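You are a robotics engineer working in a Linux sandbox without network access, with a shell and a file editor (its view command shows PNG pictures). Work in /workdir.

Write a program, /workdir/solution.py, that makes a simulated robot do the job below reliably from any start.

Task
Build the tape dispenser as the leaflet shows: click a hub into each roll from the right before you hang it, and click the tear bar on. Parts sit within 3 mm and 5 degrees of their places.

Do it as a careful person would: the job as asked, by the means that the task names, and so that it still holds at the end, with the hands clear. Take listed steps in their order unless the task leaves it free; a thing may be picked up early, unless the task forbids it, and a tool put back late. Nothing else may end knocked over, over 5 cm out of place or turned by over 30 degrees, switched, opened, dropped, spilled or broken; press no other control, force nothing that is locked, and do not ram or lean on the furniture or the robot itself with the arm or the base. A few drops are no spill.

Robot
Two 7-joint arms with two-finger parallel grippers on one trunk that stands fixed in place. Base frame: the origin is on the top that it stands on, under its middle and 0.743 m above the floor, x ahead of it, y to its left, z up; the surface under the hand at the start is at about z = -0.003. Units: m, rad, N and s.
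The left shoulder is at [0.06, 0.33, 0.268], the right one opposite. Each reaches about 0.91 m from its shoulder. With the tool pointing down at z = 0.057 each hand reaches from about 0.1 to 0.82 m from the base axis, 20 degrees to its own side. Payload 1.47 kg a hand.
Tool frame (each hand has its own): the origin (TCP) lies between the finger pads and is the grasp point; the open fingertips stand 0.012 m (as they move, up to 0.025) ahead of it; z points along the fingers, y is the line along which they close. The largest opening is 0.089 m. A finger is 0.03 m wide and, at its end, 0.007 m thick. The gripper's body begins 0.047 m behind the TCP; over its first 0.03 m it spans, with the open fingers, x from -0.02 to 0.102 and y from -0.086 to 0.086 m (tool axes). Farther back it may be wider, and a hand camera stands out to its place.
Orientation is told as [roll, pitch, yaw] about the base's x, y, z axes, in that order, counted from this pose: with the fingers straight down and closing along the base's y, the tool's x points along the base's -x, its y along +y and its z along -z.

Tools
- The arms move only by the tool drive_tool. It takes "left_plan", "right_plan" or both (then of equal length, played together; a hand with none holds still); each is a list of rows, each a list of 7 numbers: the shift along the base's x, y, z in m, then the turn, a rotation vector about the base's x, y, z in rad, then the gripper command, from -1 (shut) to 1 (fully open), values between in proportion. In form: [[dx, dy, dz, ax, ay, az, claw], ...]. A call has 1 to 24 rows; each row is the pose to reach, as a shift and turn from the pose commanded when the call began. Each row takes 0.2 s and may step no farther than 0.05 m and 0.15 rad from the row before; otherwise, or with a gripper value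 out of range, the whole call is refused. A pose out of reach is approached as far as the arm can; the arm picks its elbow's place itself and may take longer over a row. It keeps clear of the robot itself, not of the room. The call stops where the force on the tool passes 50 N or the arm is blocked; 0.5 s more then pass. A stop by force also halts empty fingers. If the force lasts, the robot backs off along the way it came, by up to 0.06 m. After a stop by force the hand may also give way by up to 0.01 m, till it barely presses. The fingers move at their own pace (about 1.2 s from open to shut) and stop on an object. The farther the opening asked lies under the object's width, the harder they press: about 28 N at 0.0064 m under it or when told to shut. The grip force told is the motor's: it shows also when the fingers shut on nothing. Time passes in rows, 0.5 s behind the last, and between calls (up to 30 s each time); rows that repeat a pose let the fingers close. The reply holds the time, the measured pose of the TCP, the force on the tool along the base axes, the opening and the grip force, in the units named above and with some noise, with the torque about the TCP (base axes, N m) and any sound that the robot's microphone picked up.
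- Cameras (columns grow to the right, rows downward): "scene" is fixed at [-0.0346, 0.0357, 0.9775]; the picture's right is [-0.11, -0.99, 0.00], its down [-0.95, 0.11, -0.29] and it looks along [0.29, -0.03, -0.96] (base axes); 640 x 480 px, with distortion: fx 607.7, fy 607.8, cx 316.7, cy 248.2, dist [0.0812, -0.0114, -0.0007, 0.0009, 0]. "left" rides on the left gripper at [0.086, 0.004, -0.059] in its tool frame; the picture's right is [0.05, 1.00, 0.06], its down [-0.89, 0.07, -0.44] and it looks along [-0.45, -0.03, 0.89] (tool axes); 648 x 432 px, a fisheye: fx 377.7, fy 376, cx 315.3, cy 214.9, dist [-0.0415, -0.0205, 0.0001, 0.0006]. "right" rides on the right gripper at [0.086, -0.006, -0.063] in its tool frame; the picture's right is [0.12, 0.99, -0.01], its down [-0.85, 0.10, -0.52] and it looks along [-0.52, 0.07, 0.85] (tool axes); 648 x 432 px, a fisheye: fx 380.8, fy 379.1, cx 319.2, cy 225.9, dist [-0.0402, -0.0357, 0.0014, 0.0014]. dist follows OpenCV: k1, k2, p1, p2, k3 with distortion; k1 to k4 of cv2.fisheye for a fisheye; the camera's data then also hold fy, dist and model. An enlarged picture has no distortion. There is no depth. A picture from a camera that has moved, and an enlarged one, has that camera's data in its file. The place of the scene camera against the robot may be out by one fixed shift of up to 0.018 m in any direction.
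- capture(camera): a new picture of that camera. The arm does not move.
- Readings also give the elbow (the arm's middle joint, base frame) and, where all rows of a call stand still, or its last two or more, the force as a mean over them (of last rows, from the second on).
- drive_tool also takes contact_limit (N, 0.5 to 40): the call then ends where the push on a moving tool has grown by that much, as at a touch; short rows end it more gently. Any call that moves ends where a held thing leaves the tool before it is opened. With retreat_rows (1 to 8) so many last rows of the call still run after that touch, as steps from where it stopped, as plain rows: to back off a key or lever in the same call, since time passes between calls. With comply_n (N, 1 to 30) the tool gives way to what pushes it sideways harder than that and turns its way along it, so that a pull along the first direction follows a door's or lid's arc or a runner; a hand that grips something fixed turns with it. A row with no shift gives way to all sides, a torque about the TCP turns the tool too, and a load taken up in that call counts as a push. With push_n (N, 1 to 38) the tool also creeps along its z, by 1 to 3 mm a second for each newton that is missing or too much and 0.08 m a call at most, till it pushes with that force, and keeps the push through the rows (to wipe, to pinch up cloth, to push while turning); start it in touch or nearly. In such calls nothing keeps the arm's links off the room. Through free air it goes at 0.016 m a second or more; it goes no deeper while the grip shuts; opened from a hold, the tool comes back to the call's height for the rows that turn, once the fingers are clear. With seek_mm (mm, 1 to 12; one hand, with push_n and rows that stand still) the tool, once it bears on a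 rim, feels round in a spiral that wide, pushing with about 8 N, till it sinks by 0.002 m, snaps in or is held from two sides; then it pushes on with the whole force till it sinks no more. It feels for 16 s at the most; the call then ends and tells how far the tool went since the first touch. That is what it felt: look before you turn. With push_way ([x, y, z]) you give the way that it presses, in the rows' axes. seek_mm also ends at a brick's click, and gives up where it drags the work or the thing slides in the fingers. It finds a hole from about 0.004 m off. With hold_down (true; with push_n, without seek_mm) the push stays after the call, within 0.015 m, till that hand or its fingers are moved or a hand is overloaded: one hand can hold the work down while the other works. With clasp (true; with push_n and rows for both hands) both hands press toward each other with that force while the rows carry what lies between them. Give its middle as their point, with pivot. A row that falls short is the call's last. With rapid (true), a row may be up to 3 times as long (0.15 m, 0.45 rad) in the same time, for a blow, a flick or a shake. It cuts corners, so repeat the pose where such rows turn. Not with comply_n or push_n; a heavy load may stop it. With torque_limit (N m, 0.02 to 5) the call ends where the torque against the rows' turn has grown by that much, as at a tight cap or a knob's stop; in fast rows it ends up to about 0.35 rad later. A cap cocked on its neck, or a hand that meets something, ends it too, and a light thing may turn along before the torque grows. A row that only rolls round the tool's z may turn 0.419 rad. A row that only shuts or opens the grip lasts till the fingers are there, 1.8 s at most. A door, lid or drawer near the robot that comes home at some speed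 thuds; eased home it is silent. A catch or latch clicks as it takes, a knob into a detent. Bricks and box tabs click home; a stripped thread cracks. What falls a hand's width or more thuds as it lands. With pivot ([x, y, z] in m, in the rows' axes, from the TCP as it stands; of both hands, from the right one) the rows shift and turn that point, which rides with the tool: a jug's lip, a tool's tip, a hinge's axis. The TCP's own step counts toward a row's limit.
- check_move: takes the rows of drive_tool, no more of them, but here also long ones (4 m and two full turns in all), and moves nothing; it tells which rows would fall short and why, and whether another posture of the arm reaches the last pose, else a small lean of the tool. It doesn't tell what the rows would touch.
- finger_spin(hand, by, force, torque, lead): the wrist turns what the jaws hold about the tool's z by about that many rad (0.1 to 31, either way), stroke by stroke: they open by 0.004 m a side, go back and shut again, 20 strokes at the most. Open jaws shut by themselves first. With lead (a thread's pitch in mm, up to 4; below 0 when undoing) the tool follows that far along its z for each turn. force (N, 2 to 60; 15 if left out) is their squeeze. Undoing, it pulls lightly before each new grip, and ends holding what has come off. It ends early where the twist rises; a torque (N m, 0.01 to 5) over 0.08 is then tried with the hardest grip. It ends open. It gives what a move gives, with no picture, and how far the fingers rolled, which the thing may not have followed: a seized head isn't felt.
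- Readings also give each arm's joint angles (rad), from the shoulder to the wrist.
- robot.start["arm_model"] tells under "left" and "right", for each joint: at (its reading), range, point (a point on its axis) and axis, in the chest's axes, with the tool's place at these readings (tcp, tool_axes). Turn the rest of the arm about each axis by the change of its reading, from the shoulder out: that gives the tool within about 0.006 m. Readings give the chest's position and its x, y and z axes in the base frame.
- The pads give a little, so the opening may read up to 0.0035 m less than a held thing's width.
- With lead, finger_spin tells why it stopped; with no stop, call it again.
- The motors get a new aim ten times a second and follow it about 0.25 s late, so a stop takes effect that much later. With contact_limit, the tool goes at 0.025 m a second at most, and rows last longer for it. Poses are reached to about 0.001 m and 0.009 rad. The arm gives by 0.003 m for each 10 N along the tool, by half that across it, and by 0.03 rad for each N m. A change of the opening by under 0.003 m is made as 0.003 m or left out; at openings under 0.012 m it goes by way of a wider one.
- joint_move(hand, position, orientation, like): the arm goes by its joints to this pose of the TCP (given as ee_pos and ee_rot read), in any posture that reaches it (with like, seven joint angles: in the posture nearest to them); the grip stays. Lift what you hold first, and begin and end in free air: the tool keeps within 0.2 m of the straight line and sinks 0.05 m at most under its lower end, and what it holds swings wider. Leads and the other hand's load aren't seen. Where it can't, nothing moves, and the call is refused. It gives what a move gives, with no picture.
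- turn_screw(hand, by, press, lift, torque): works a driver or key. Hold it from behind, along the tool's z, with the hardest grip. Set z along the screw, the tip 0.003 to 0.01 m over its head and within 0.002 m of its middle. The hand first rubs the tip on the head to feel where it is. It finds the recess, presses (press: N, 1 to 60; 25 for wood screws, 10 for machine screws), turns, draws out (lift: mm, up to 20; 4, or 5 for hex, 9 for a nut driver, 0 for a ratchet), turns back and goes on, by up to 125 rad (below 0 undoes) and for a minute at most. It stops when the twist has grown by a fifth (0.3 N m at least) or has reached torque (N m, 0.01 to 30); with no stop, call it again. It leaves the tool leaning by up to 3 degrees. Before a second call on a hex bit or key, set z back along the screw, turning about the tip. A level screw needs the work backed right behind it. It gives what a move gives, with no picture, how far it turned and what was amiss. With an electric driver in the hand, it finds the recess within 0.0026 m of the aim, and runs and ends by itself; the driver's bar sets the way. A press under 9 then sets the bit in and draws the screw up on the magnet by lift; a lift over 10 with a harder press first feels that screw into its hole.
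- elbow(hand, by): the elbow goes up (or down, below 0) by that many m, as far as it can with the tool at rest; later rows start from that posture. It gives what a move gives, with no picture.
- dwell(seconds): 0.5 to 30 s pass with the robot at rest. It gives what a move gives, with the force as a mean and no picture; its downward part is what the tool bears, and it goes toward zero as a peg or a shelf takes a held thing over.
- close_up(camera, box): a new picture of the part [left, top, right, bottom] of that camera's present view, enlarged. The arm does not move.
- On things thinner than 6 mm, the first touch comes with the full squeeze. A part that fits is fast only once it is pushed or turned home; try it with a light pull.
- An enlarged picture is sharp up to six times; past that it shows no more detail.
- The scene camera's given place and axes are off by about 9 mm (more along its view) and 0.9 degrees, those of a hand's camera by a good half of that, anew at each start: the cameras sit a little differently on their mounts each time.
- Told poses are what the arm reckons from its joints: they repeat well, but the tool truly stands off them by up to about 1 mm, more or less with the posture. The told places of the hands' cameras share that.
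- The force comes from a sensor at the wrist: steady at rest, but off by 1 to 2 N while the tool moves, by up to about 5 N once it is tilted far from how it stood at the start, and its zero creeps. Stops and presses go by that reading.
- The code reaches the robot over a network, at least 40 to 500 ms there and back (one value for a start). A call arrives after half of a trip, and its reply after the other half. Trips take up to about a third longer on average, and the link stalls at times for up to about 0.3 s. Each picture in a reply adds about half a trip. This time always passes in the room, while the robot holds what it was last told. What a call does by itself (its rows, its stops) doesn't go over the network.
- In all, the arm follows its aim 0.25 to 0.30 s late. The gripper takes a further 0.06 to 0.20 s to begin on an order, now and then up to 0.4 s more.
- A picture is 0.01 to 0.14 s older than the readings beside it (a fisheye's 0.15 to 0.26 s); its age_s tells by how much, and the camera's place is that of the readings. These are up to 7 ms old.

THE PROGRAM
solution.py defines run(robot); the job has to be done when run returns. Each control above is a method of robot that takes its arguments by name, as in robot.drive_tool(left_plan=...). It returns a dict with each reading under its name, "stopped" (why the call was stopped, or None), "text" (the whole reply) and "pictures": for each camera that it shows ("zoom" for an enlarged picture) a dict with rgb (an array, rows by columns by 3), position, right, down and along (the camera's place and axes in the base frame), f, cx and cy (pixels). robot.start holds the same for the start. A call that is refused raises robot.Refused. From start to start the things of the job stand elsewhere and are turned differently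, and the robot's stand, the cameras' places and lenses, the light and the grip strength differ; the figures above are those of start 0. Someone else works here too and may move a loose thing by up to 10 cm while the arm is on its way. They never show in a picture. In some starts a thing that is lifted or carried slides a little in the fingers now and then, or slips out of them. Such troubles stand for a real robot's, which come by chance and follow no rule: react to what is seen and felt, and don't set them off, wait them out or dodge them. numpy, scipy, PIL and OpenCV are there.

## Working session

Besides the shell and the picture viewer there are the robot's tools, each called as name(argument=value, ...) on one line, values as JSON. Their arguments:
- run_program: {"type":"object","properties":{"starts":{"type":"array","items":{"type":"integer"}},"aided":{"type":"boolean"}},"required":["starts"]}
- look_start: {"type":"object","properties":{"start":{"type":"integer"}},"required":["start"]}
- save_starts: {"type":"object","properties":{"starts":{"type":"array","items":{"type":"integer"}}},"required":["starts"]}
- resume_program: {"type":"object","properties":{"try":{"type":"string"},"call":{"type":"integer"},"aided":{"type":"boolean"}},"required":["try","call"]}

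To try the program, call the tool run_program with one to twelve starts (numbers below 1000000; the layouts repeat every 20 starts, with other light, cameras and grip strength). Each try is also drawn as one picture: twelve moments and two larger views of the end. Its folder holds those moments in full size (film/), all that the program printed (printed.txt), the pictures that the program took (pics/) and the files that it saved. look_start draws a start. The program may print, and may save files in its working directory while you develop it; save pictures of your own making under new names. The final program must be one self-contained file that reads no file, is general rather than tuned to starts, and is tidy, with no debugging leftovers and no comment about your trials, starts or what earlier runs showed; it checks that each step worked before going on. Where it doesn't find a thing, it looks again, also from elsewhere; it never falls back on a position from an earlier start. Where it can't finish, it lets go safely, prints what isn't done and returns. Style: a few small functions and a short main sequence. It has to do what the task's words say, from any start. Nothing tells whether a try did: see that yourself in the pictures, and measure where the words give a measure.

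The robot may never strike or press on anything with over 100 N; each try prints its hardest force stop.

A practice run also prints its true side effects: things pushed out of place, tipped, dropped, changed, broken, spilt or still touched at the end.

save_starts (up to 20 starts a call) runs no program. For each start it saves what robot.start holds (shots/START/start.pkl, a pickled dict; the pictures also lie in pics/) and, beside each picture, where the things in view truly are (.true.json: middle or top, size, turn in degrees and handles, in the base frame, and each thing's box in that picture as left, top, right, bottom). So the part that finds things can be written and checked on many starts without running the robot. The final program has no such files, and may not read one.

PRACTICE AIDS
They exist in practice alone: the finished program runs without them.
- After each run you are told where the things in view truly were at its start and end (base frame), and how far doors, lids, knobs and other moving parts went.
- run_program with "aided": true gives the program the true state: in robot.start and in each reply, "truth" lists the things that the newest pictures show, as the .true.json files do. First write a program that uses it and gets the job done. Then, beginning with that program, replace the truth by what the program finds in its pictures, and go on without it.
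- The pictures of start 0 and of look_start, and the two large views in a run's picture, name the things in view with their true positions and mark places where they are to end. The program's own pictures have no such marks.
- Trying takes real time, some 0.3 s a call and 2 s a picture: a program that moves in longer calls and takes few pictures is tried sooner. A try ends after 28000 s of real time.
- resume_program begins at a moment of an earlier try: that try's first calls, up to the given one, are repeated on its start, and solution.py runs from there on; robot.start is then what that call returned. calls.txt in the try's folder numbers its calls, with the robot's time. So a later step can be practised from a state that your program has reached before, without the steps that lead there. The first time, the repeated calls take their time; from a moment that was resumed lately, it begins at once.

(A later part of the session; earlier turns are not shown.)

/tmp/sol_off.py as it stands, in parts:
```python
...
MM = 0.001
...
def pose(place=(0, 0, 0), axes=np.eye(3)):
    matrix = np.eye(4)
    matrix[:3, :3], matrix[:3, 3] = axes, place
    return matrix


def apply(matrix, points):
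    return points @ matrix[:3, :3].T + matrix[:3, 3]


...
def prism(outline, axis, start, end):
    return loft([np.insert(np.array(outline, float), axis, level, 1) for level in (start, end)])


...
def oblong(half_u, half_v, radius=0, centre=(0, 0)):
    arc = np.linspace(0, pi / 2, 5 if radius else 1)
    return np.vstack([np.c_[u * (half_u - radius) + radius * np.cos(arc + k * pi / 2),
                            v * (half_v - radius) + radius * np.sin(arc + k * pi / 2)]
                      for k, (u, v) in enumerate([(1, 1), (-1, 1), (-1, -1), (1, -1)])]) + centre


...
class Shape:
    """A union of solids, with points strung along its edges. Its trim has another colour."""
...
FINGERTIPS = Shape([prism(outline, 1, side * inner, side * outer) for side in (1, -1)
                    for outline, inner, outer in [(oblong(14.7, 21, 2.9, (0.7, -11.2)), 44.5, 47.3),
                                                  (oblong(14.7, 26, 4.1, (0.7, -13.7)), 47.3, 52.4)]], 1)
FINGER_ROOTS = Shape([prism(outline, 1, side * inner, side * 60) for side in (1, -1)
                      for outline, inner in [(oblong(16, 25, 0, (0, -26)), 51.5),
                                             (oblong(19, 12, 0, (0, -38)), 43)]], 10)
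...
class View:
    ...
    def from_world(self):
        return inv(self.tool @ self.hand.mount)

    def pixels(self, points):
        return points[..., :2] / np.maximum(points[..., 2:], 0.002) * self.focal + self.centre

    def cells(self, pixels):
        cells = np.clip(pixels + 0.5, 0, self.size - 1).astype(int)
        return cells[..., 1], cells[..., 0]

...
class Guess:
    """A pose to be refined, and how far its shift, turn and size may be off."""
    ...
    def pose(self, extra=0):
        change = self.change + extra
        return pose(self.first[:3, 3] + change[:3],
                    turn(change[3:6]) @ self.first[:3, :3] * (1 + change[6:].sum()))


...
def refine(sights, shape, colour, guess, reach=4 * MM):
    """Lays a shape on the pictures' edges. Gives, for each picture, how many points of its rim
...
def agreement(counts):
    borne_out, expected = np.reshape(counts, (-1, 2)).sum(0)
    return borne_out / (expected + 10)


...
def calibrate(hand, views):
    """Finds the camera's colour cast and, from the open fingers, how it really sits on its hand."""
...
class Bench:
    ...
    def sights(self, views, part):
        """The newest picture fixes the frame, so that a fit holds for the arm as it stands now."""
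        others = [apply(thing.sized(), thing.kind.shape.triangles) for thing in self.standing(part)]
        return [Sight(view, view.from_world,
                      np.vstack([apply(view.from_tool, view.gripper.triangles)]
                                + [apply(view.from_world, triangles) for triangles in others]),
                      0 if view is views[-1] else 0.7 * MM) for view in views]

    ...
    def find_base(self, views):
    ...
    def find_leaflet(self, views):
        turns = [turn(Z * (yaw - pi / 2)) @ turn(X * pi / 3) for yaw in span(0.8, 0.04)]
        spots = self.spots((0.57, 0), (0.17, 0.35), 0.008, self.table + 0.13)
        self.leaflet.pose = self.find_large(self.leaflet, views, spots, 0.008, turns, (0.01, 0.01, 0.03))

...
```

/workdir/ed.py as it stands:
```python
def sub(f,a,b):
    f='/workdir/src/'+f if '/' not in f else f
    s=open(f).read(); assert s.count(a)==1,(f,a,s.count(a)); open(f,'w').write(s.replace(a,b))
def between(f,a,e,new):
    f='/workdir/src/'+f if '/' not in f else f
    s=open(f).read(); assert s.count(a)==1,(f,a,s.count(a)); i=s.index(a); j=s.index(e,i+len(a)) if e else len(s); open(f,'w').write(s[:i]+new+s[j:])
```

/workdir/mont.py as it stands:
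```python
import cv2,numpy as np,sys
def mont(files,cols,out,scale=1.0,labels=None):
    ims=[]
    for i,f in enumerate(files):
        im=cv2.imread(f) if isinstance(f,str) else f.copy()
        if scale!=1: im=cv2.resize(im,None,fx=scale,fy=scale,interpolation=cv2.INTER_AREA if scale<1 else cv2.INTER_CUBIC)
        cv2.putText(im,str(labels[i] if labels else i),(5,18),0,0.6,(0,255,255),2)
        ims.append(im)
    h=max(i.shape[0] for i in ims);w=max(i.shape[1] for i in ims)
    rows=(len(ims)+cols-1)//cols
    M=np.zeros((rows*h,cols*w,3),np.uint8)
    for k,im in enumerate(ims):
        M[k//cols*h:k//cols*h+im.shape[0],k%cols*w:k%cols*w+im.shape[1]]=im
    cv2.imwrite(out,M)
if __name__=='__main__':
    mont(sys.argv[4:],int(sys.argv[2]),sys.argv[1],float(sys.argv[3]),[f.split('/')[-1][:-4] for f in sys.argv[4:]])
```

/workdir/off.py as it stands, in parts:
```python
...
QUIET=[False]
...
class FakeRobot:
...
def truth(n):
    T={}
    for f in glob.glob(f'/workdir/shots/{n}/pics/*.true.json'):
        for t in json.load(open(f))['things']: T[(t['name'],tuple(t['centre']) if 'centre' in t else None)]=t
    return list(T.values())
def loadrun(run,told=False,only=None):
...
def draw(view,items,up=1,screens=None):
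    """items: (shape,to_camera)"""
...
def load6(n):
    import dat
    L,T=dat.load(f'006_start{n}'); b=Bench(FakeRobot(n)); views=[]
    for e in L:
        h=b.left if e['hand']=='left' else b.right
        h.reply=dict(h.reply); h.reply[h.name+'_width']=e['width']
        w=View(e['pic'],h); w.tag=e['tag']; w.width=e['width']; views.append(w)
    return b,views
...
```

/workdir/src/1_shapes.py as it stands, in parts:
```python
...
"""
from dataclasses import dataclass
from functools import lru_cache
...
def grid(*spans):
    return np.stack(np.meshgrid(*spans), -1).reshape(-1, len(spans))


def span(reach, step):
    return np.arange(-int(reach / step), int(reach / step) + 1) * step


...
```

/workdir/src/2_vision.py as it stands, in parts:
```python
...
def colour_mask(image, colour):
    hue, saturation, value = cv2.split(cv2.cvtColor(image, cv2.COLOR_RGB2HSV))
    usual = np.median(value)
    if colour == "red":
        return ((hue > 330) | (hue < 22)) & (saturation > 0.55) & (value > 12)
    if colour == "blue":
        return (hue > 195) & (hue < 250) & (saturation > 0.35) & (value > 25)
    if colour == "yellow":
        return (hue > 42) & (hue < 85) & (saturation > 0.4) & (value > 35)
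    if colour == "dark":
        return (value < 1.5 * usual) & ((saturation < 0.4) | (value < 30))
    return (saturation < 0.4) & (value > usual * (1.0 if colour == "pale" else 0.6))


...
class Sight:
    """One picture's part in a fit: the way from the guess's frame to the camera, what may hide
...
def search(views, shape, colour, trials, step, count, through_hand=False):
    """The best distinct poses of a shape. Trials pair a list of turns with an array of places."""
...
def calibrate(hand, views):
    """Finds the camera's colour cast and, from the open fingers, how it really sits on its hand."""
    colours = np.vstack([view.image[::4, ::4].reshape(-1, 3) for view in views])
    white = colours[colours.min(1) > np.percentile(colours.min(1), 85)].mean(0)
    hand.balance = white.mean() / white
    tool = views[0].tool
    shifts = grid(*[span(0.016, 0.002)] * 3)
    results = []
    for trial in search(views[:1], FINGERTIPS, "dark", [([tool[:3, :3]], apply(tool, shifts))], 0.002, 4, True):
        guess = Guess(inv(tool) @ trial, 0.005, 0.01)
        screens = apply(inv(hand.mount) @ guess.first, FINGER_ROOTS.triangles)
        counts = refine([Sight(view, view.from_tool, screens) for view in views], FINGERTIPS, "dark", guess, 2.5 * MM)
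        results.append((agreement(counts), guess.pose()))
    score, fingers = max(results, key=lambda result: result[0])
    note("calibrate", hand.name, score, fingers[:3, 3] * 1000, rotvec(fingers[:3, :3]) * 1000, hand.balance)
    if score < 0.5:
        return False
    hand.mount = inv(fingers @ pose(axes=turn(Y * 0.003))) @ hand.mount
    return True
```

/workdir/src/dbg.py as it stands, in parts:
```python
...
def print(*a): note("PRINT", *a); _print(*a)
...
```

```bash
cd /workdir && cat > t6.py <<'EOF'
from off import *
QUIET[0]=True
ims=[]
for n in (3,4,9,12,1,11):
    b,views=loadrun(f'008_start{n}',True) if n in (3,4,9,12) else load6(n); T=truth(n)
    views=[v for v in views if 'survey' in getattr(v,'tag','survey')]
    QUIET[0]=False
    for h in b.hands: calibrate(h,[v for v in views if v.hand is h])
    QUIET[0]=True
    b.find_base(views); b.find_leaflet(views)
    tb=[x for x in T if 'leaflet' in x['name']][0]
    for hh in (147.3,152,157):
        sh=Shape([prism(oblong(210,hh,0,(0,hh-147.3)),2,-2,0)],6)
        g=Guess(b.leaflet.pose,0.005,0.03); c=refine(b.sights(views,b.leaflet),sh,'pale',g,0.01); P=g.pose()
        print(n,hh,round(agreement(c),2),np.degrees(np.arcsin(P[2,1])).round(1),apply(P,np.array([[0,-.1473,0],[0,2*hh*MM-.1473,0]]))[:,2],tb['foot_top_z'])
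    # rectify
    xs,ys=np.meshgrid(np.arange(60,230,.5),np.arange(20,-160,-.5))
    for v in views:
        if v.hand is b.right:
            px=v.pixels(apply(v.from_world@b.leaflet.pose,np.dstack([xs,ys,0*xs])*MM))
            im=cv2.remap(np.uint8(v.image[...,::-1]),np.float32(px),None,1)
            for x in (128,172): cv2.circle(im,(int((x-60)*2),int((20+68)*2)),3,(0,255,0),-1)
            ims.append(im)
mont(ims,6,'v/a.png',0.7)
EOF
python3 t6.py
```

```text
calibrate left 0.934 [3.669 -1.658 -3.439] [-2.473 -3.054 2.689] [0.983 0.958 1.065]
calibrate right 0.900 [7.813 3.061 -11.291] [-0.163 5.246 -5.288] [0.943 0.959 1.116]
3 147.3 0.91 59.3 [-0.001  0.252] [-0.008, 0.258]
3 152 0.88 57.3 [-0.001  0.255] [-0.008, 0.258]
3 157 0.91 60.2 [-0.001  0.271] [-0.008, 0.258]
calibrate left 0.615 [2.510 1.929 -1.537] [-3.561 -21.519 17.378] [0.961 0.942 1.113]
calibrate right 0.922 [-1.509 2.438 -1.132] [-3.410 -1.576 -1.377] [0.971 0.942 1.100]
4 147.3 0.65 59.3 [0.001 0.254] [-0.006, 0.259]
4 152 0.69 61.4 [-0.005  0.262] [-0.006, 0.259]
4 157 0.67 59.1 [0.001 0.271] [-0.006, 0.259]
calibrate left 0.920 [2.746 1.973 2.694] [-5.183 -9.506 1.025] [0.938 0.974 1.102]
calibrate right 0.922 [1.591 -2.202 2.013] [4.550 -3.625 1.349] [0.940 0.986 1.084]
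9 147.3 0.91 60.2 [-0.003  0.253] [-0.008, 0.257]
9 152 0.91 60.5 [-0.004  0.26 ] [-0.008, 0.257]
9 157 0.93 60.1 [-0.002  0.27 ] [-0.008, 0.257]
calibrate left 0.768 [-4.776 -1.877 9.592] [3.461 -1.347 2.622] [1.024 0.983 0.994]
calibrate right 0.638 [-1.350 -1.671 -3.634] [-1.371 -2.428 1.636] [0.981 0.989 1.031]
12 147.3 0.93 60.3 [0.002 0.258] [-0.006, 0.259]
12 152 0.92 60.4 [0.002 0.267] [-0.006, 0.259]
12 157 0.96 60.4 [0.002 0.276] [-0.006, 0.259]
calibrate left 0.891 [3.297 -1.189 1.436] [0.965 -1.130 -12.220] [0.908 0.974 1.147]
calibrate right 0.911 [2.188 -0.015 -10.059] [-5.780 7.045 -4.659] [0.975 0.975 1.054]
1 147.3 0.98 60.0 [-0.     0.255] [-0.007, 0.258]
1 152 0.98 60.0 [-0.     0.263] [-0.007, 0.258]
1 157 0.98 60.0 [-0.     0.272] [-0.007, 0.258]
calibrate left 0.930 [-0.248 2.001 -1.534] [-6.685 -6.693 -10.385] [0.953 0.953 1.109]
calibrate right 0.872 [0.481 2.851 3.047] [6.264 2.028 -9.462] [0.992 0.937 1.081]
11 147.3 0.97 60.1 [0.004 0.259] [-0.002, 0.263]
11 152 0.97 60.1 [0.004 0.267] [-0.002, 0.263]
11 157 0.96 60.1 [0.004 0.276] [-0.002, 0.263]
```

View /workdir/v/a.png

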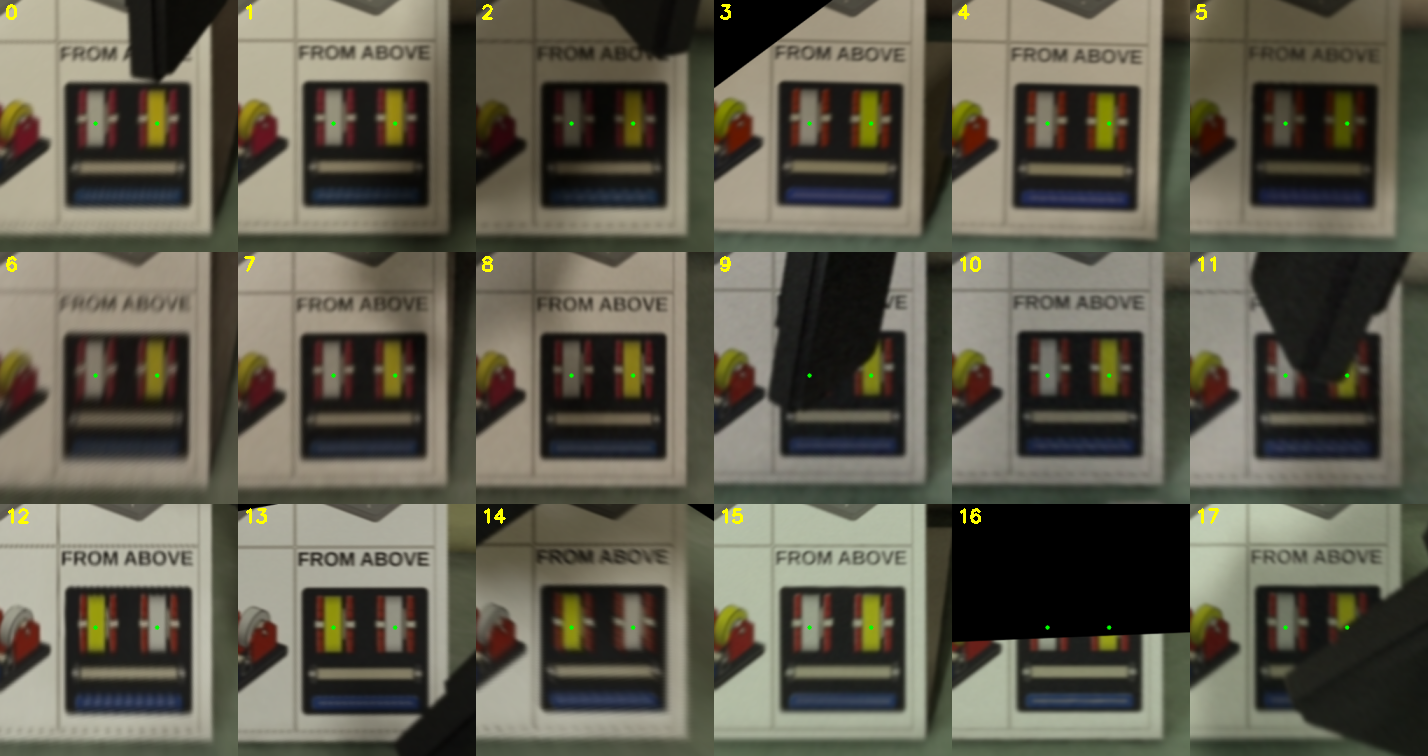

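```bash
cd /workdir && cat > t1.py <<'EOF'
from off import *
ims=[]
for n,k in ((4,0),(12,3)):
    b,views=loadrun(f'008_start{n}',True)
    own=views[k:k+3]; calibrate(own[0].hand,own)
    for v in own: ims.append(draw(v,[(FINGERTIPS,v.from_tool)],screens=apply(v.from_tool,FINGER_ROOTS.triangles))[300:])
    for v in own:
        hsv=cv2.cvtColor(v.image*v.hand.balance,cv2.COLOR_RGB2HSV); c=v.cells(v.pixels(apply(v.from_tool,np.array([[0,.0445,0],[0,-.0445,0],[.015,.048,-.01]]))))
        print(hsv[c],np.median(hsv[...,2]))
mont(ims,3,'v/a.png',0.8)
EOF
python3 t1.py
```

```text
calibrate left 0.615 [2.510 1.929 -1.537] [-3.561 -21.519 17.378] [0.961 0.942 1.113]
[[ 12.307   0.199  15.704]
 [ 44.159   0.132  16.527]
 [340.418   0.152  18.322]] 79.95726
[[ 54.847   0.163  12.145]
 [ 20.44    0.215  15.76 ]
 [334.641   0.076  20.263]] 82.10913
[[ 26.486   0.221  10.151]
 [  8.069   0.194  20.372]
 [307.077   0.06   13.8  ]] 96.32998
calibrate right 0.638 [-1.350 -1.671 -3.634] [-1.371 -2.428 1.636] [0.981 0.989 1.031]
[[10.56   0.188 15.915]
 [93.912  0.102 27.974]
 [86.717  0.056 26.686]] 105.07066
[[ 59.947   0.181  15.9  ]
 [145.589   0.071  29.939]
 [352.754   0.035  27.905]] 103.95679
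[[ 66.328   0.106  20.978]
 [123.027   0.044  29.195]
 [ 65.993   0.066  23.604]] 103.699554
```

View /workdir/v/a.png

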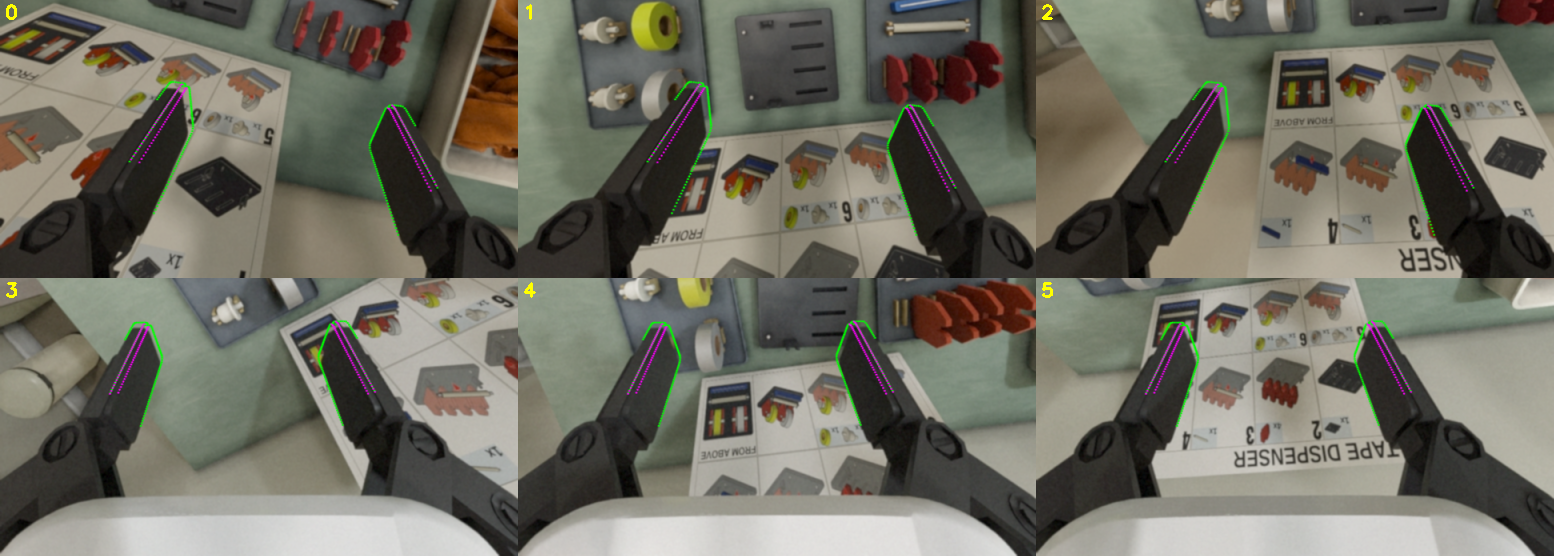

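```bash
cd /workdir && python3 - <<'EOF'
from ed import *
f='2_vision.py'
sub(f,'''    if colour == "dark":''','''    if colour == "black":
        return value < 0.45 * usual
    if colour == "dark":''')
between(f,"    tool = views[0].tool\n","    score, fingers = max(",'''    merged = copy(views[0])
    merged.image, merged.masks, merged.tool = np.max([view.image for view in views], 0), {}, np.eye(4)
    shifts = grid(*[span(0.018, 0.0015)] * 3)
    results = []
    for trial in search([merged], FINGERTIPS, "black", [([np.eye(3)], shifts)], 0.0015, 8, through_hand=True):
        guess = Guess(trial, 0.005, 0.01)
        screens = apply(merged.from_tool @ trial, FINGER_ROOTS.triangles)
        for chosen, reach in (([merged], 4 * MM), (views, 1.5 * MM)):
            counts = refine([Sight(view, view.from_tool, screens) for view in chosen], FINGERTIPS, "black", guess, reach)
        results.append((agreement(counts), guess.pose()))
''')
sub(f,"if score < 0.5:","if score < 0.7:")
sub(f,'hand.name, score,','hand.name, [r[0] for r in results],')
sub('1_shapes.py',"from dataclasses","from copy import copy\nfrom dataclasses")
EOF
cat > t1.py <<'EOF'
from off import *
for n in (3,4,7,9,12,17,1,2,6,8,11):
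    b,views=loadrun(f'008_start{n}',True) if n in (3,4,7,9,12,17) else load6(n)
    views=[v for v in views if 'survey' in getattr(v,'tag','survey')]
    for h in b.hands: calibrate(h,[v for v in views if v.hand is h])
EOF
python3 t1.py
```

```text
calibrate left [0.916 0.918 0.516 0.568 0.393 0.433 0.268 0.462] [3.645 -1.666 -3.439] [-2.825 -4.741 2.557] [0.983 0.958 1.065]
calibrate right [0.892 0.525 0.389 0.403 0.268 0.335 0.374 0.356] [7.814 3.062 -11.291] [-0.080 5.630 -5.331] [0.943 0.959 1.116]
calibrate left [0.945 0.633 0.510 0.529 0.417 0.572 0.389 0.386] [3.265 0.893 -4.092] [15.022 -6.452 -0.091] [0.961 0.942 1.113]
calibrate right [0.916 0.925 0.909 0.568 0.520 0.426 0.276 0.459] [-1.512 2.437 -1.132] [-3.432 -1.965 -1.440] [0.971 0.942 1.100]
calibrate left [0.937 0.549 0.560 0.373 0.407 0.331 0.346 0.367] [8.594 2.604 -3.302] [-2.041 -1.039 -3.321] [0.940 0.960 1.118]
calibrate right [0.952 0.482 0.564 0.510 0.389 0.509 0.839 0.235] [-5.549 -2.152 -0.135] [-1.110 2.114 -0.564] [0.942 0.958 1.118]
calibrate left [0.918 0.873 0.257 0.394 0.556 0.406 0.402 0.354] [2.747 1.974 2.694] [-5.159 -9.582 0.999] [0.938 0.974 1.102]
calibrate right [0.870 0.878 0.532 0.446 0.521 0.345 0.408 0.421] [1.576 -2.190 2.015] [4.977 -4.827 1.687] [0.940 0.986 1.084]
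calibrate left [0.873 0.533 0.474 0.383 0.196 0.209 0.356 0.343] [-4.764 -1.881 9.586] [3.422 -2.253 2.392] [1.024 0.983 0.994]
calibrate right [0.918 0.585 0.517 0.319 0.907 0.487 0.502 0.476] [-1.326 -1.642 -7.204] [-3.093 -0.803 2.361] [0.981 0.989 1.031]
calibrate left [0.926 0.777 0.868 0.537 0.529 0.453 0.440 0.444] [1.240 0.401 -2.707] [13.789 -1.823 -6.635] [0.926 1.015 1.069]
calibrate right [0.909 0.565 0.905 0.435 0.572 0.203 0.356 0.165] [1.087 8.340 -1.899] [4.245 -3.881 -3.348] [0.884 1.031 1.113]
calibrate left [0.896 0.535 0.425 0.511 0.467 0.476 0.453 0.496] [3.296 -1.186 1.437] [1.073 -1.345 -12.053] [0.908 0.974 1.147]
calibrate right [0.859 0.934 0.400 0.381 0.781 0.809] [2.193 -0.016 -10.060] [-5.832 7.427 -4.871] [0.975 0.975 1.054]
calibrate left [0.898 0.585 0.500 0.491 0.344 0.326 0.490 0.312] [3.605 -2.881 -1.158] [-0.925 0.160 -0.751] [0.998 0.995 1.007]
calibrate right [0.886 0.411 0.936 0.550 0.411 0.288 0.422 0.564] [0.392 0.316 3.064] [-0.560 -5.434 -3.464] [0.978 1.010 1.012]
calibrate left [0.887 0.535 0.243 0.458 0.384 0.244 0.411 0.334] [4.435 6.187 -4.253] [-7.449 -2.606 8.849] [0.982 1.015 1.004]
calibrate right [0.891 0.921 0.398 0.227 0.341 0.315 0.270 0.382] [-9.603 2.067 -0.814] [6.855 -5.310 -4.171] [0.983 1.019 0.998]
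calibrate left [0.896 0.525 0.323 0.451 0.366 0.480 0.395 0.338] [4.614 1.818 0.953] [1.438 -1.222 -5.900] [0.918 0.996 1.104]
calibrate right [0.824 0.511 0.572 0.371 0.351 0.414 0.240 0.306] [-8.180 -3.375 7.494] [0.522 -4.011 -1.937] [0.928 1.012 1.070]
calibrate left [0.961 0.955 0.576 0.583 0.402 0.499 0.475 0.314] [-0.247 2.002 -1.535] [-6.652 -6.913 -10.331] [0.953 0.953 1.109]
calibrate right [0.872 0.518 0.453 0.865 0.414 0.368 0.389 0.344] [0.478 2.859 3.047] [6.489 1.647 -9.141] [0.992 0.937 1.081]
```

```bash
cd /workdir && ls runs/008_start9/film; grep -n "stopped" runs/008_start9/log.txt | cut -c150-600; python3 - <<'EOF'
from off import *
for n in range(20):
    s=FakeRobot(n).start; T=truth(n)
    g=lambda nm:[np.round(x['centre'][:2],2).tolist() for x in T if nm in x['name']]
    print(n,np.round(s['left_ee_pos'],2),np.round(s['right_ee_pos'],2),np.round(s['right_elbow'],2),'base',g('dispenser base'),'hub',g('hub'),'leaf',g('leaflet'),[x['yaw'] for x in T if 'leaflet' in x['name']],'bar',g('tear'))
EOF
python3 mont.py v/a.png 2 1 runs/008_start9/film/*end*  runs/008_start9/pics/000_scene.png runs/008_start9/pics/000_right.png
```

```text
00_0s.png
01_0s.png
02_9s.png
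03_9s.png
04_14s.png
05_14s.png
06_20s.png
07_20s.png
08_25s.png
09_25s.png
10_30s.png
11_30s.png
m leant on something, up to 21 N stops so far: 1 stopped in row 8 (right hand): the arm was blocked; the commanded pose is now the measured one
ant on something, up to 44 N hardest press of base, trunk or arm so far: 43 N stops so far: 2 stopped in row 5 (right hand): the arm was blocked; the commanded pose is now the measured one
0 [0.43 0.18 0.27] [ 0.41 -0.21  0.3 ] [ 0.05 -0.43  0.55] base [[0.28, -0.04]] hub [[0.37, -0.32], [0.26, -0.33]] leaf [[0.56, -0.0]] [-91.0] bar [[0.23, 0.26]]
1 [0.46 0.02 0.32] [ 0.46 -0.38  0.3 ] [ 0.07 -0.53  0.49] base [[0.19, -0.13]] hub [[0.33, -0.44], [0.21, -0.43]] leaf [[0.55, -0.16]] [-93.0] bar [[0.26, 0.14]]
2 [0.38 0.1  0.32] [ 0.42 -0.2   0.31] [ 0.05 -0.42  0.55] base [[0.31, -0.04]] hub [[0.35, -0.36], [0.23, -0.35]] leaf [[0.56, -0.09]] [-93.0] bar [[0.26, 0.16]]
3 [0.41 0.21 0.3 ] [ 0.37 -0.12  0.3 ] [ 0.04 -0.38  0.56] base [[0.25, 0.05]] hub [[0.32, -0.28], [0.21, -0.27]] leaf [[0.6, 0.01]] [-104.0] bar [[0.35, 0.29]]
4 [0.44 0.48 0.26] [0.46 0.02 0.32] [ 0.15 -0.27  0.55] base [[0.35, 0.1]] hub [[0.43, -0.18], [0.32, -0.2]] leaf [[0.58, 0.12]] [-80.0] bar [[0.22, 0.35]]
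5 [0.42 0.19 0.26] [ 0.42 -0.2   0.24] [ 0.06 -0.42  0.55] base [[0.36, -0.07]] hub [[0.46, -0.31], [0.36, -0.33]] leaf [[0.62, -0.01]] [-79.0] bar [[0.26, 0.26]]
6 [0.38 0.44 0.29] [ 0.46 -0.03  0.27] [ 0.13 -0.29  0.56] base [[0.31, 0.08]] hub [[0.36, -0.2], [0.25, -0.22]] leaf [[0.55, 0.12]] [-88.0] bar [[0.19, 0.35]]
7 [0.35 0.18 0.33] [ 0.44 -0.13  0.25] [ 0.08 -0.34  0.56] base [[0.27, -0.01]] hub [[0.34, -0.33], [0.23, -0.32]] leaf [[0.57, -0.06]] [-100.0] bar [[0.29, 0.21]]
8 [0.36 0.16 0.32] [ 0.43 -0.18  0.26] [ 0.06 -0.4   0.56] base [[0.34, -0.04]] hub [[0.35, -0.37], [0.23, -0.35]] leaf [[0.58, -0.16]] [-96.0] bar [[0.28, 0.24]]
9 [0.49 0.37 0.29] [ 0.39 -0.06  0.29] [ 0.06 -0.33  0.57] base [[0.19, 0.11]] hub [[0.18, -0.22], [0.08, -0.16]] leaf [[0.53, -0.02]] [-121.0] bar [[0.34, 0.31]]
10 [0.45 0.1  0.27] [ 0.42 -0.33  0.29] [ 0.04 -0.51  0.5 ] base [[0.26, -0.09]] hub [[0.36, -0.41], [0.25, -0.41]] leaf [[0.58, -0.04]] [-94.0] bar [[0.26, 0.17]]
11 [0.46 0.07 0.24] [ 0.4  -0.23  0.28] [ 0.04 -0.45  0.54] base [[0.27, -0.1]] hub [[0.45, -0.35], [0.33, -0.37]] leaf [[0.61, -0.01]] [-83.0] bar [[0.23, 0.18]]
12 [0.43 0.18 0.27] [ 0.44 -0.13  0.26] [ 0.08 -0.34  0.56] base [[0.37, -0.02]] hub [[0.47, -0.32], [0.34, -0.34]] leaf [[0.61, -0.01]] [-81.0] bar [[0.22, 0.23]]
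13 [0.33 0.21 0.35] [ 0.38 -0.1   0.33] [ 0.05 -0.37  0.56] base [[0.34, -0.0]] hub [[0.37, -0.31], [0.25, -0.29]] leaf [[0.6, -0.07]] [-102.0] bar [[0.32, 0.29]]
14 [0.46 0.18 0.25] [ 0.39 -0.25  0.33] [ 0.03 -0.47  0.53] base [[0.35, -0.06]] hub [[0.34, -0.36], [0.22, -0.34]] leaf [[0.58, -0.12]] [-100.0] bar [[0.3, 0.2]]
15 [0.41 0.22 0.25] [ 0.35 -0.17  0.32] [ 0.03 -0.44  0.54] base [[0.28, -0.02]] hub [[0.32, -0.33], [0.21, -0.33]] leaf [[0.54, -0.1]] [-94.0] bar [[0.22, 0.25]]
16 [0.46 0.33 0.26] [ 0.45 -0.12  0.25] [ 0.08 -0.32  0.56] base [[0.27, 0.02]] hub [[0.34, -0.28], [0.23, -0.26]] leaf [[0.59, -0.12]] [-97.0] bar [[0.3, 0.32]]
17 [0.4  0.24 0.3 ] [ 0.44 -0.13  0.28] [ 0.08 -0.34  0.56] base [[0.22, 0.02]] hub [[0.33, -0.3], [0.22, -0.29]] leaf [[0.59, -0.13]] [-98.0] bar [[0.29, 0.27]]
18 [0.37 0.14 0.33] [ 0.55 -0.33  0.22] [ 0.17 -0.53  0.46] base [[0.3, -0.05]] hub [[0.41, -0.35], [0.29, -0.36]] leaf [[0.58, 0.0]] [-86.0] bar [[0.21, 0.2]]
19 [0.43 0.16 0.3 ] [ 0.44 -0.15  0.29] [ 0.08 -0.37  0.56] base [[0.3, -0.02]] hub [[0.37, -0.34], [0.25, -0.33]] leaf [[0.6, -0.08]] [-103.0] bar [[0.34, 0.24]][ WARN:0@0.007] global loadsave.cpp:275 findDecoder imread_('runs/008_start9/film/*end*'): can't open/read file: check file path/integrity
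Traceback (most recent call last):
  File "/workdir/mont.py", line 16, in <module>
    mont(sys.argv[4:],int(sys.argv[2]),sys.argv[1],float(sys.argv[3]),[f.split('/')[-1][:-4] for f in sys.argv[4:]])
    ~~~~^^^^^^^^^^^^^^^^^^^^^^^^^^^^^^^^^^^^^^^^^^^^^^^^^^^^^^^^^^^^^^^^^^^^^^^^^^^^^^^^^^^^^^^^^^^^^^^^^^^^^^^^^^^^
  File "/workdir/mont.py", line 9, in mont
    h=max(i.shape[0] for i in ims);w=max(i.shape[1] for i in ims)
  File "/workdir/mont.py", line 9, in <genexpr>
    h=max(i.shape[0] for i in ims);w=max(i.shape[1] for i in ims)
          ^^^^^^^
AttributeError: 'NoneType' object has no attribute 'shape'
```

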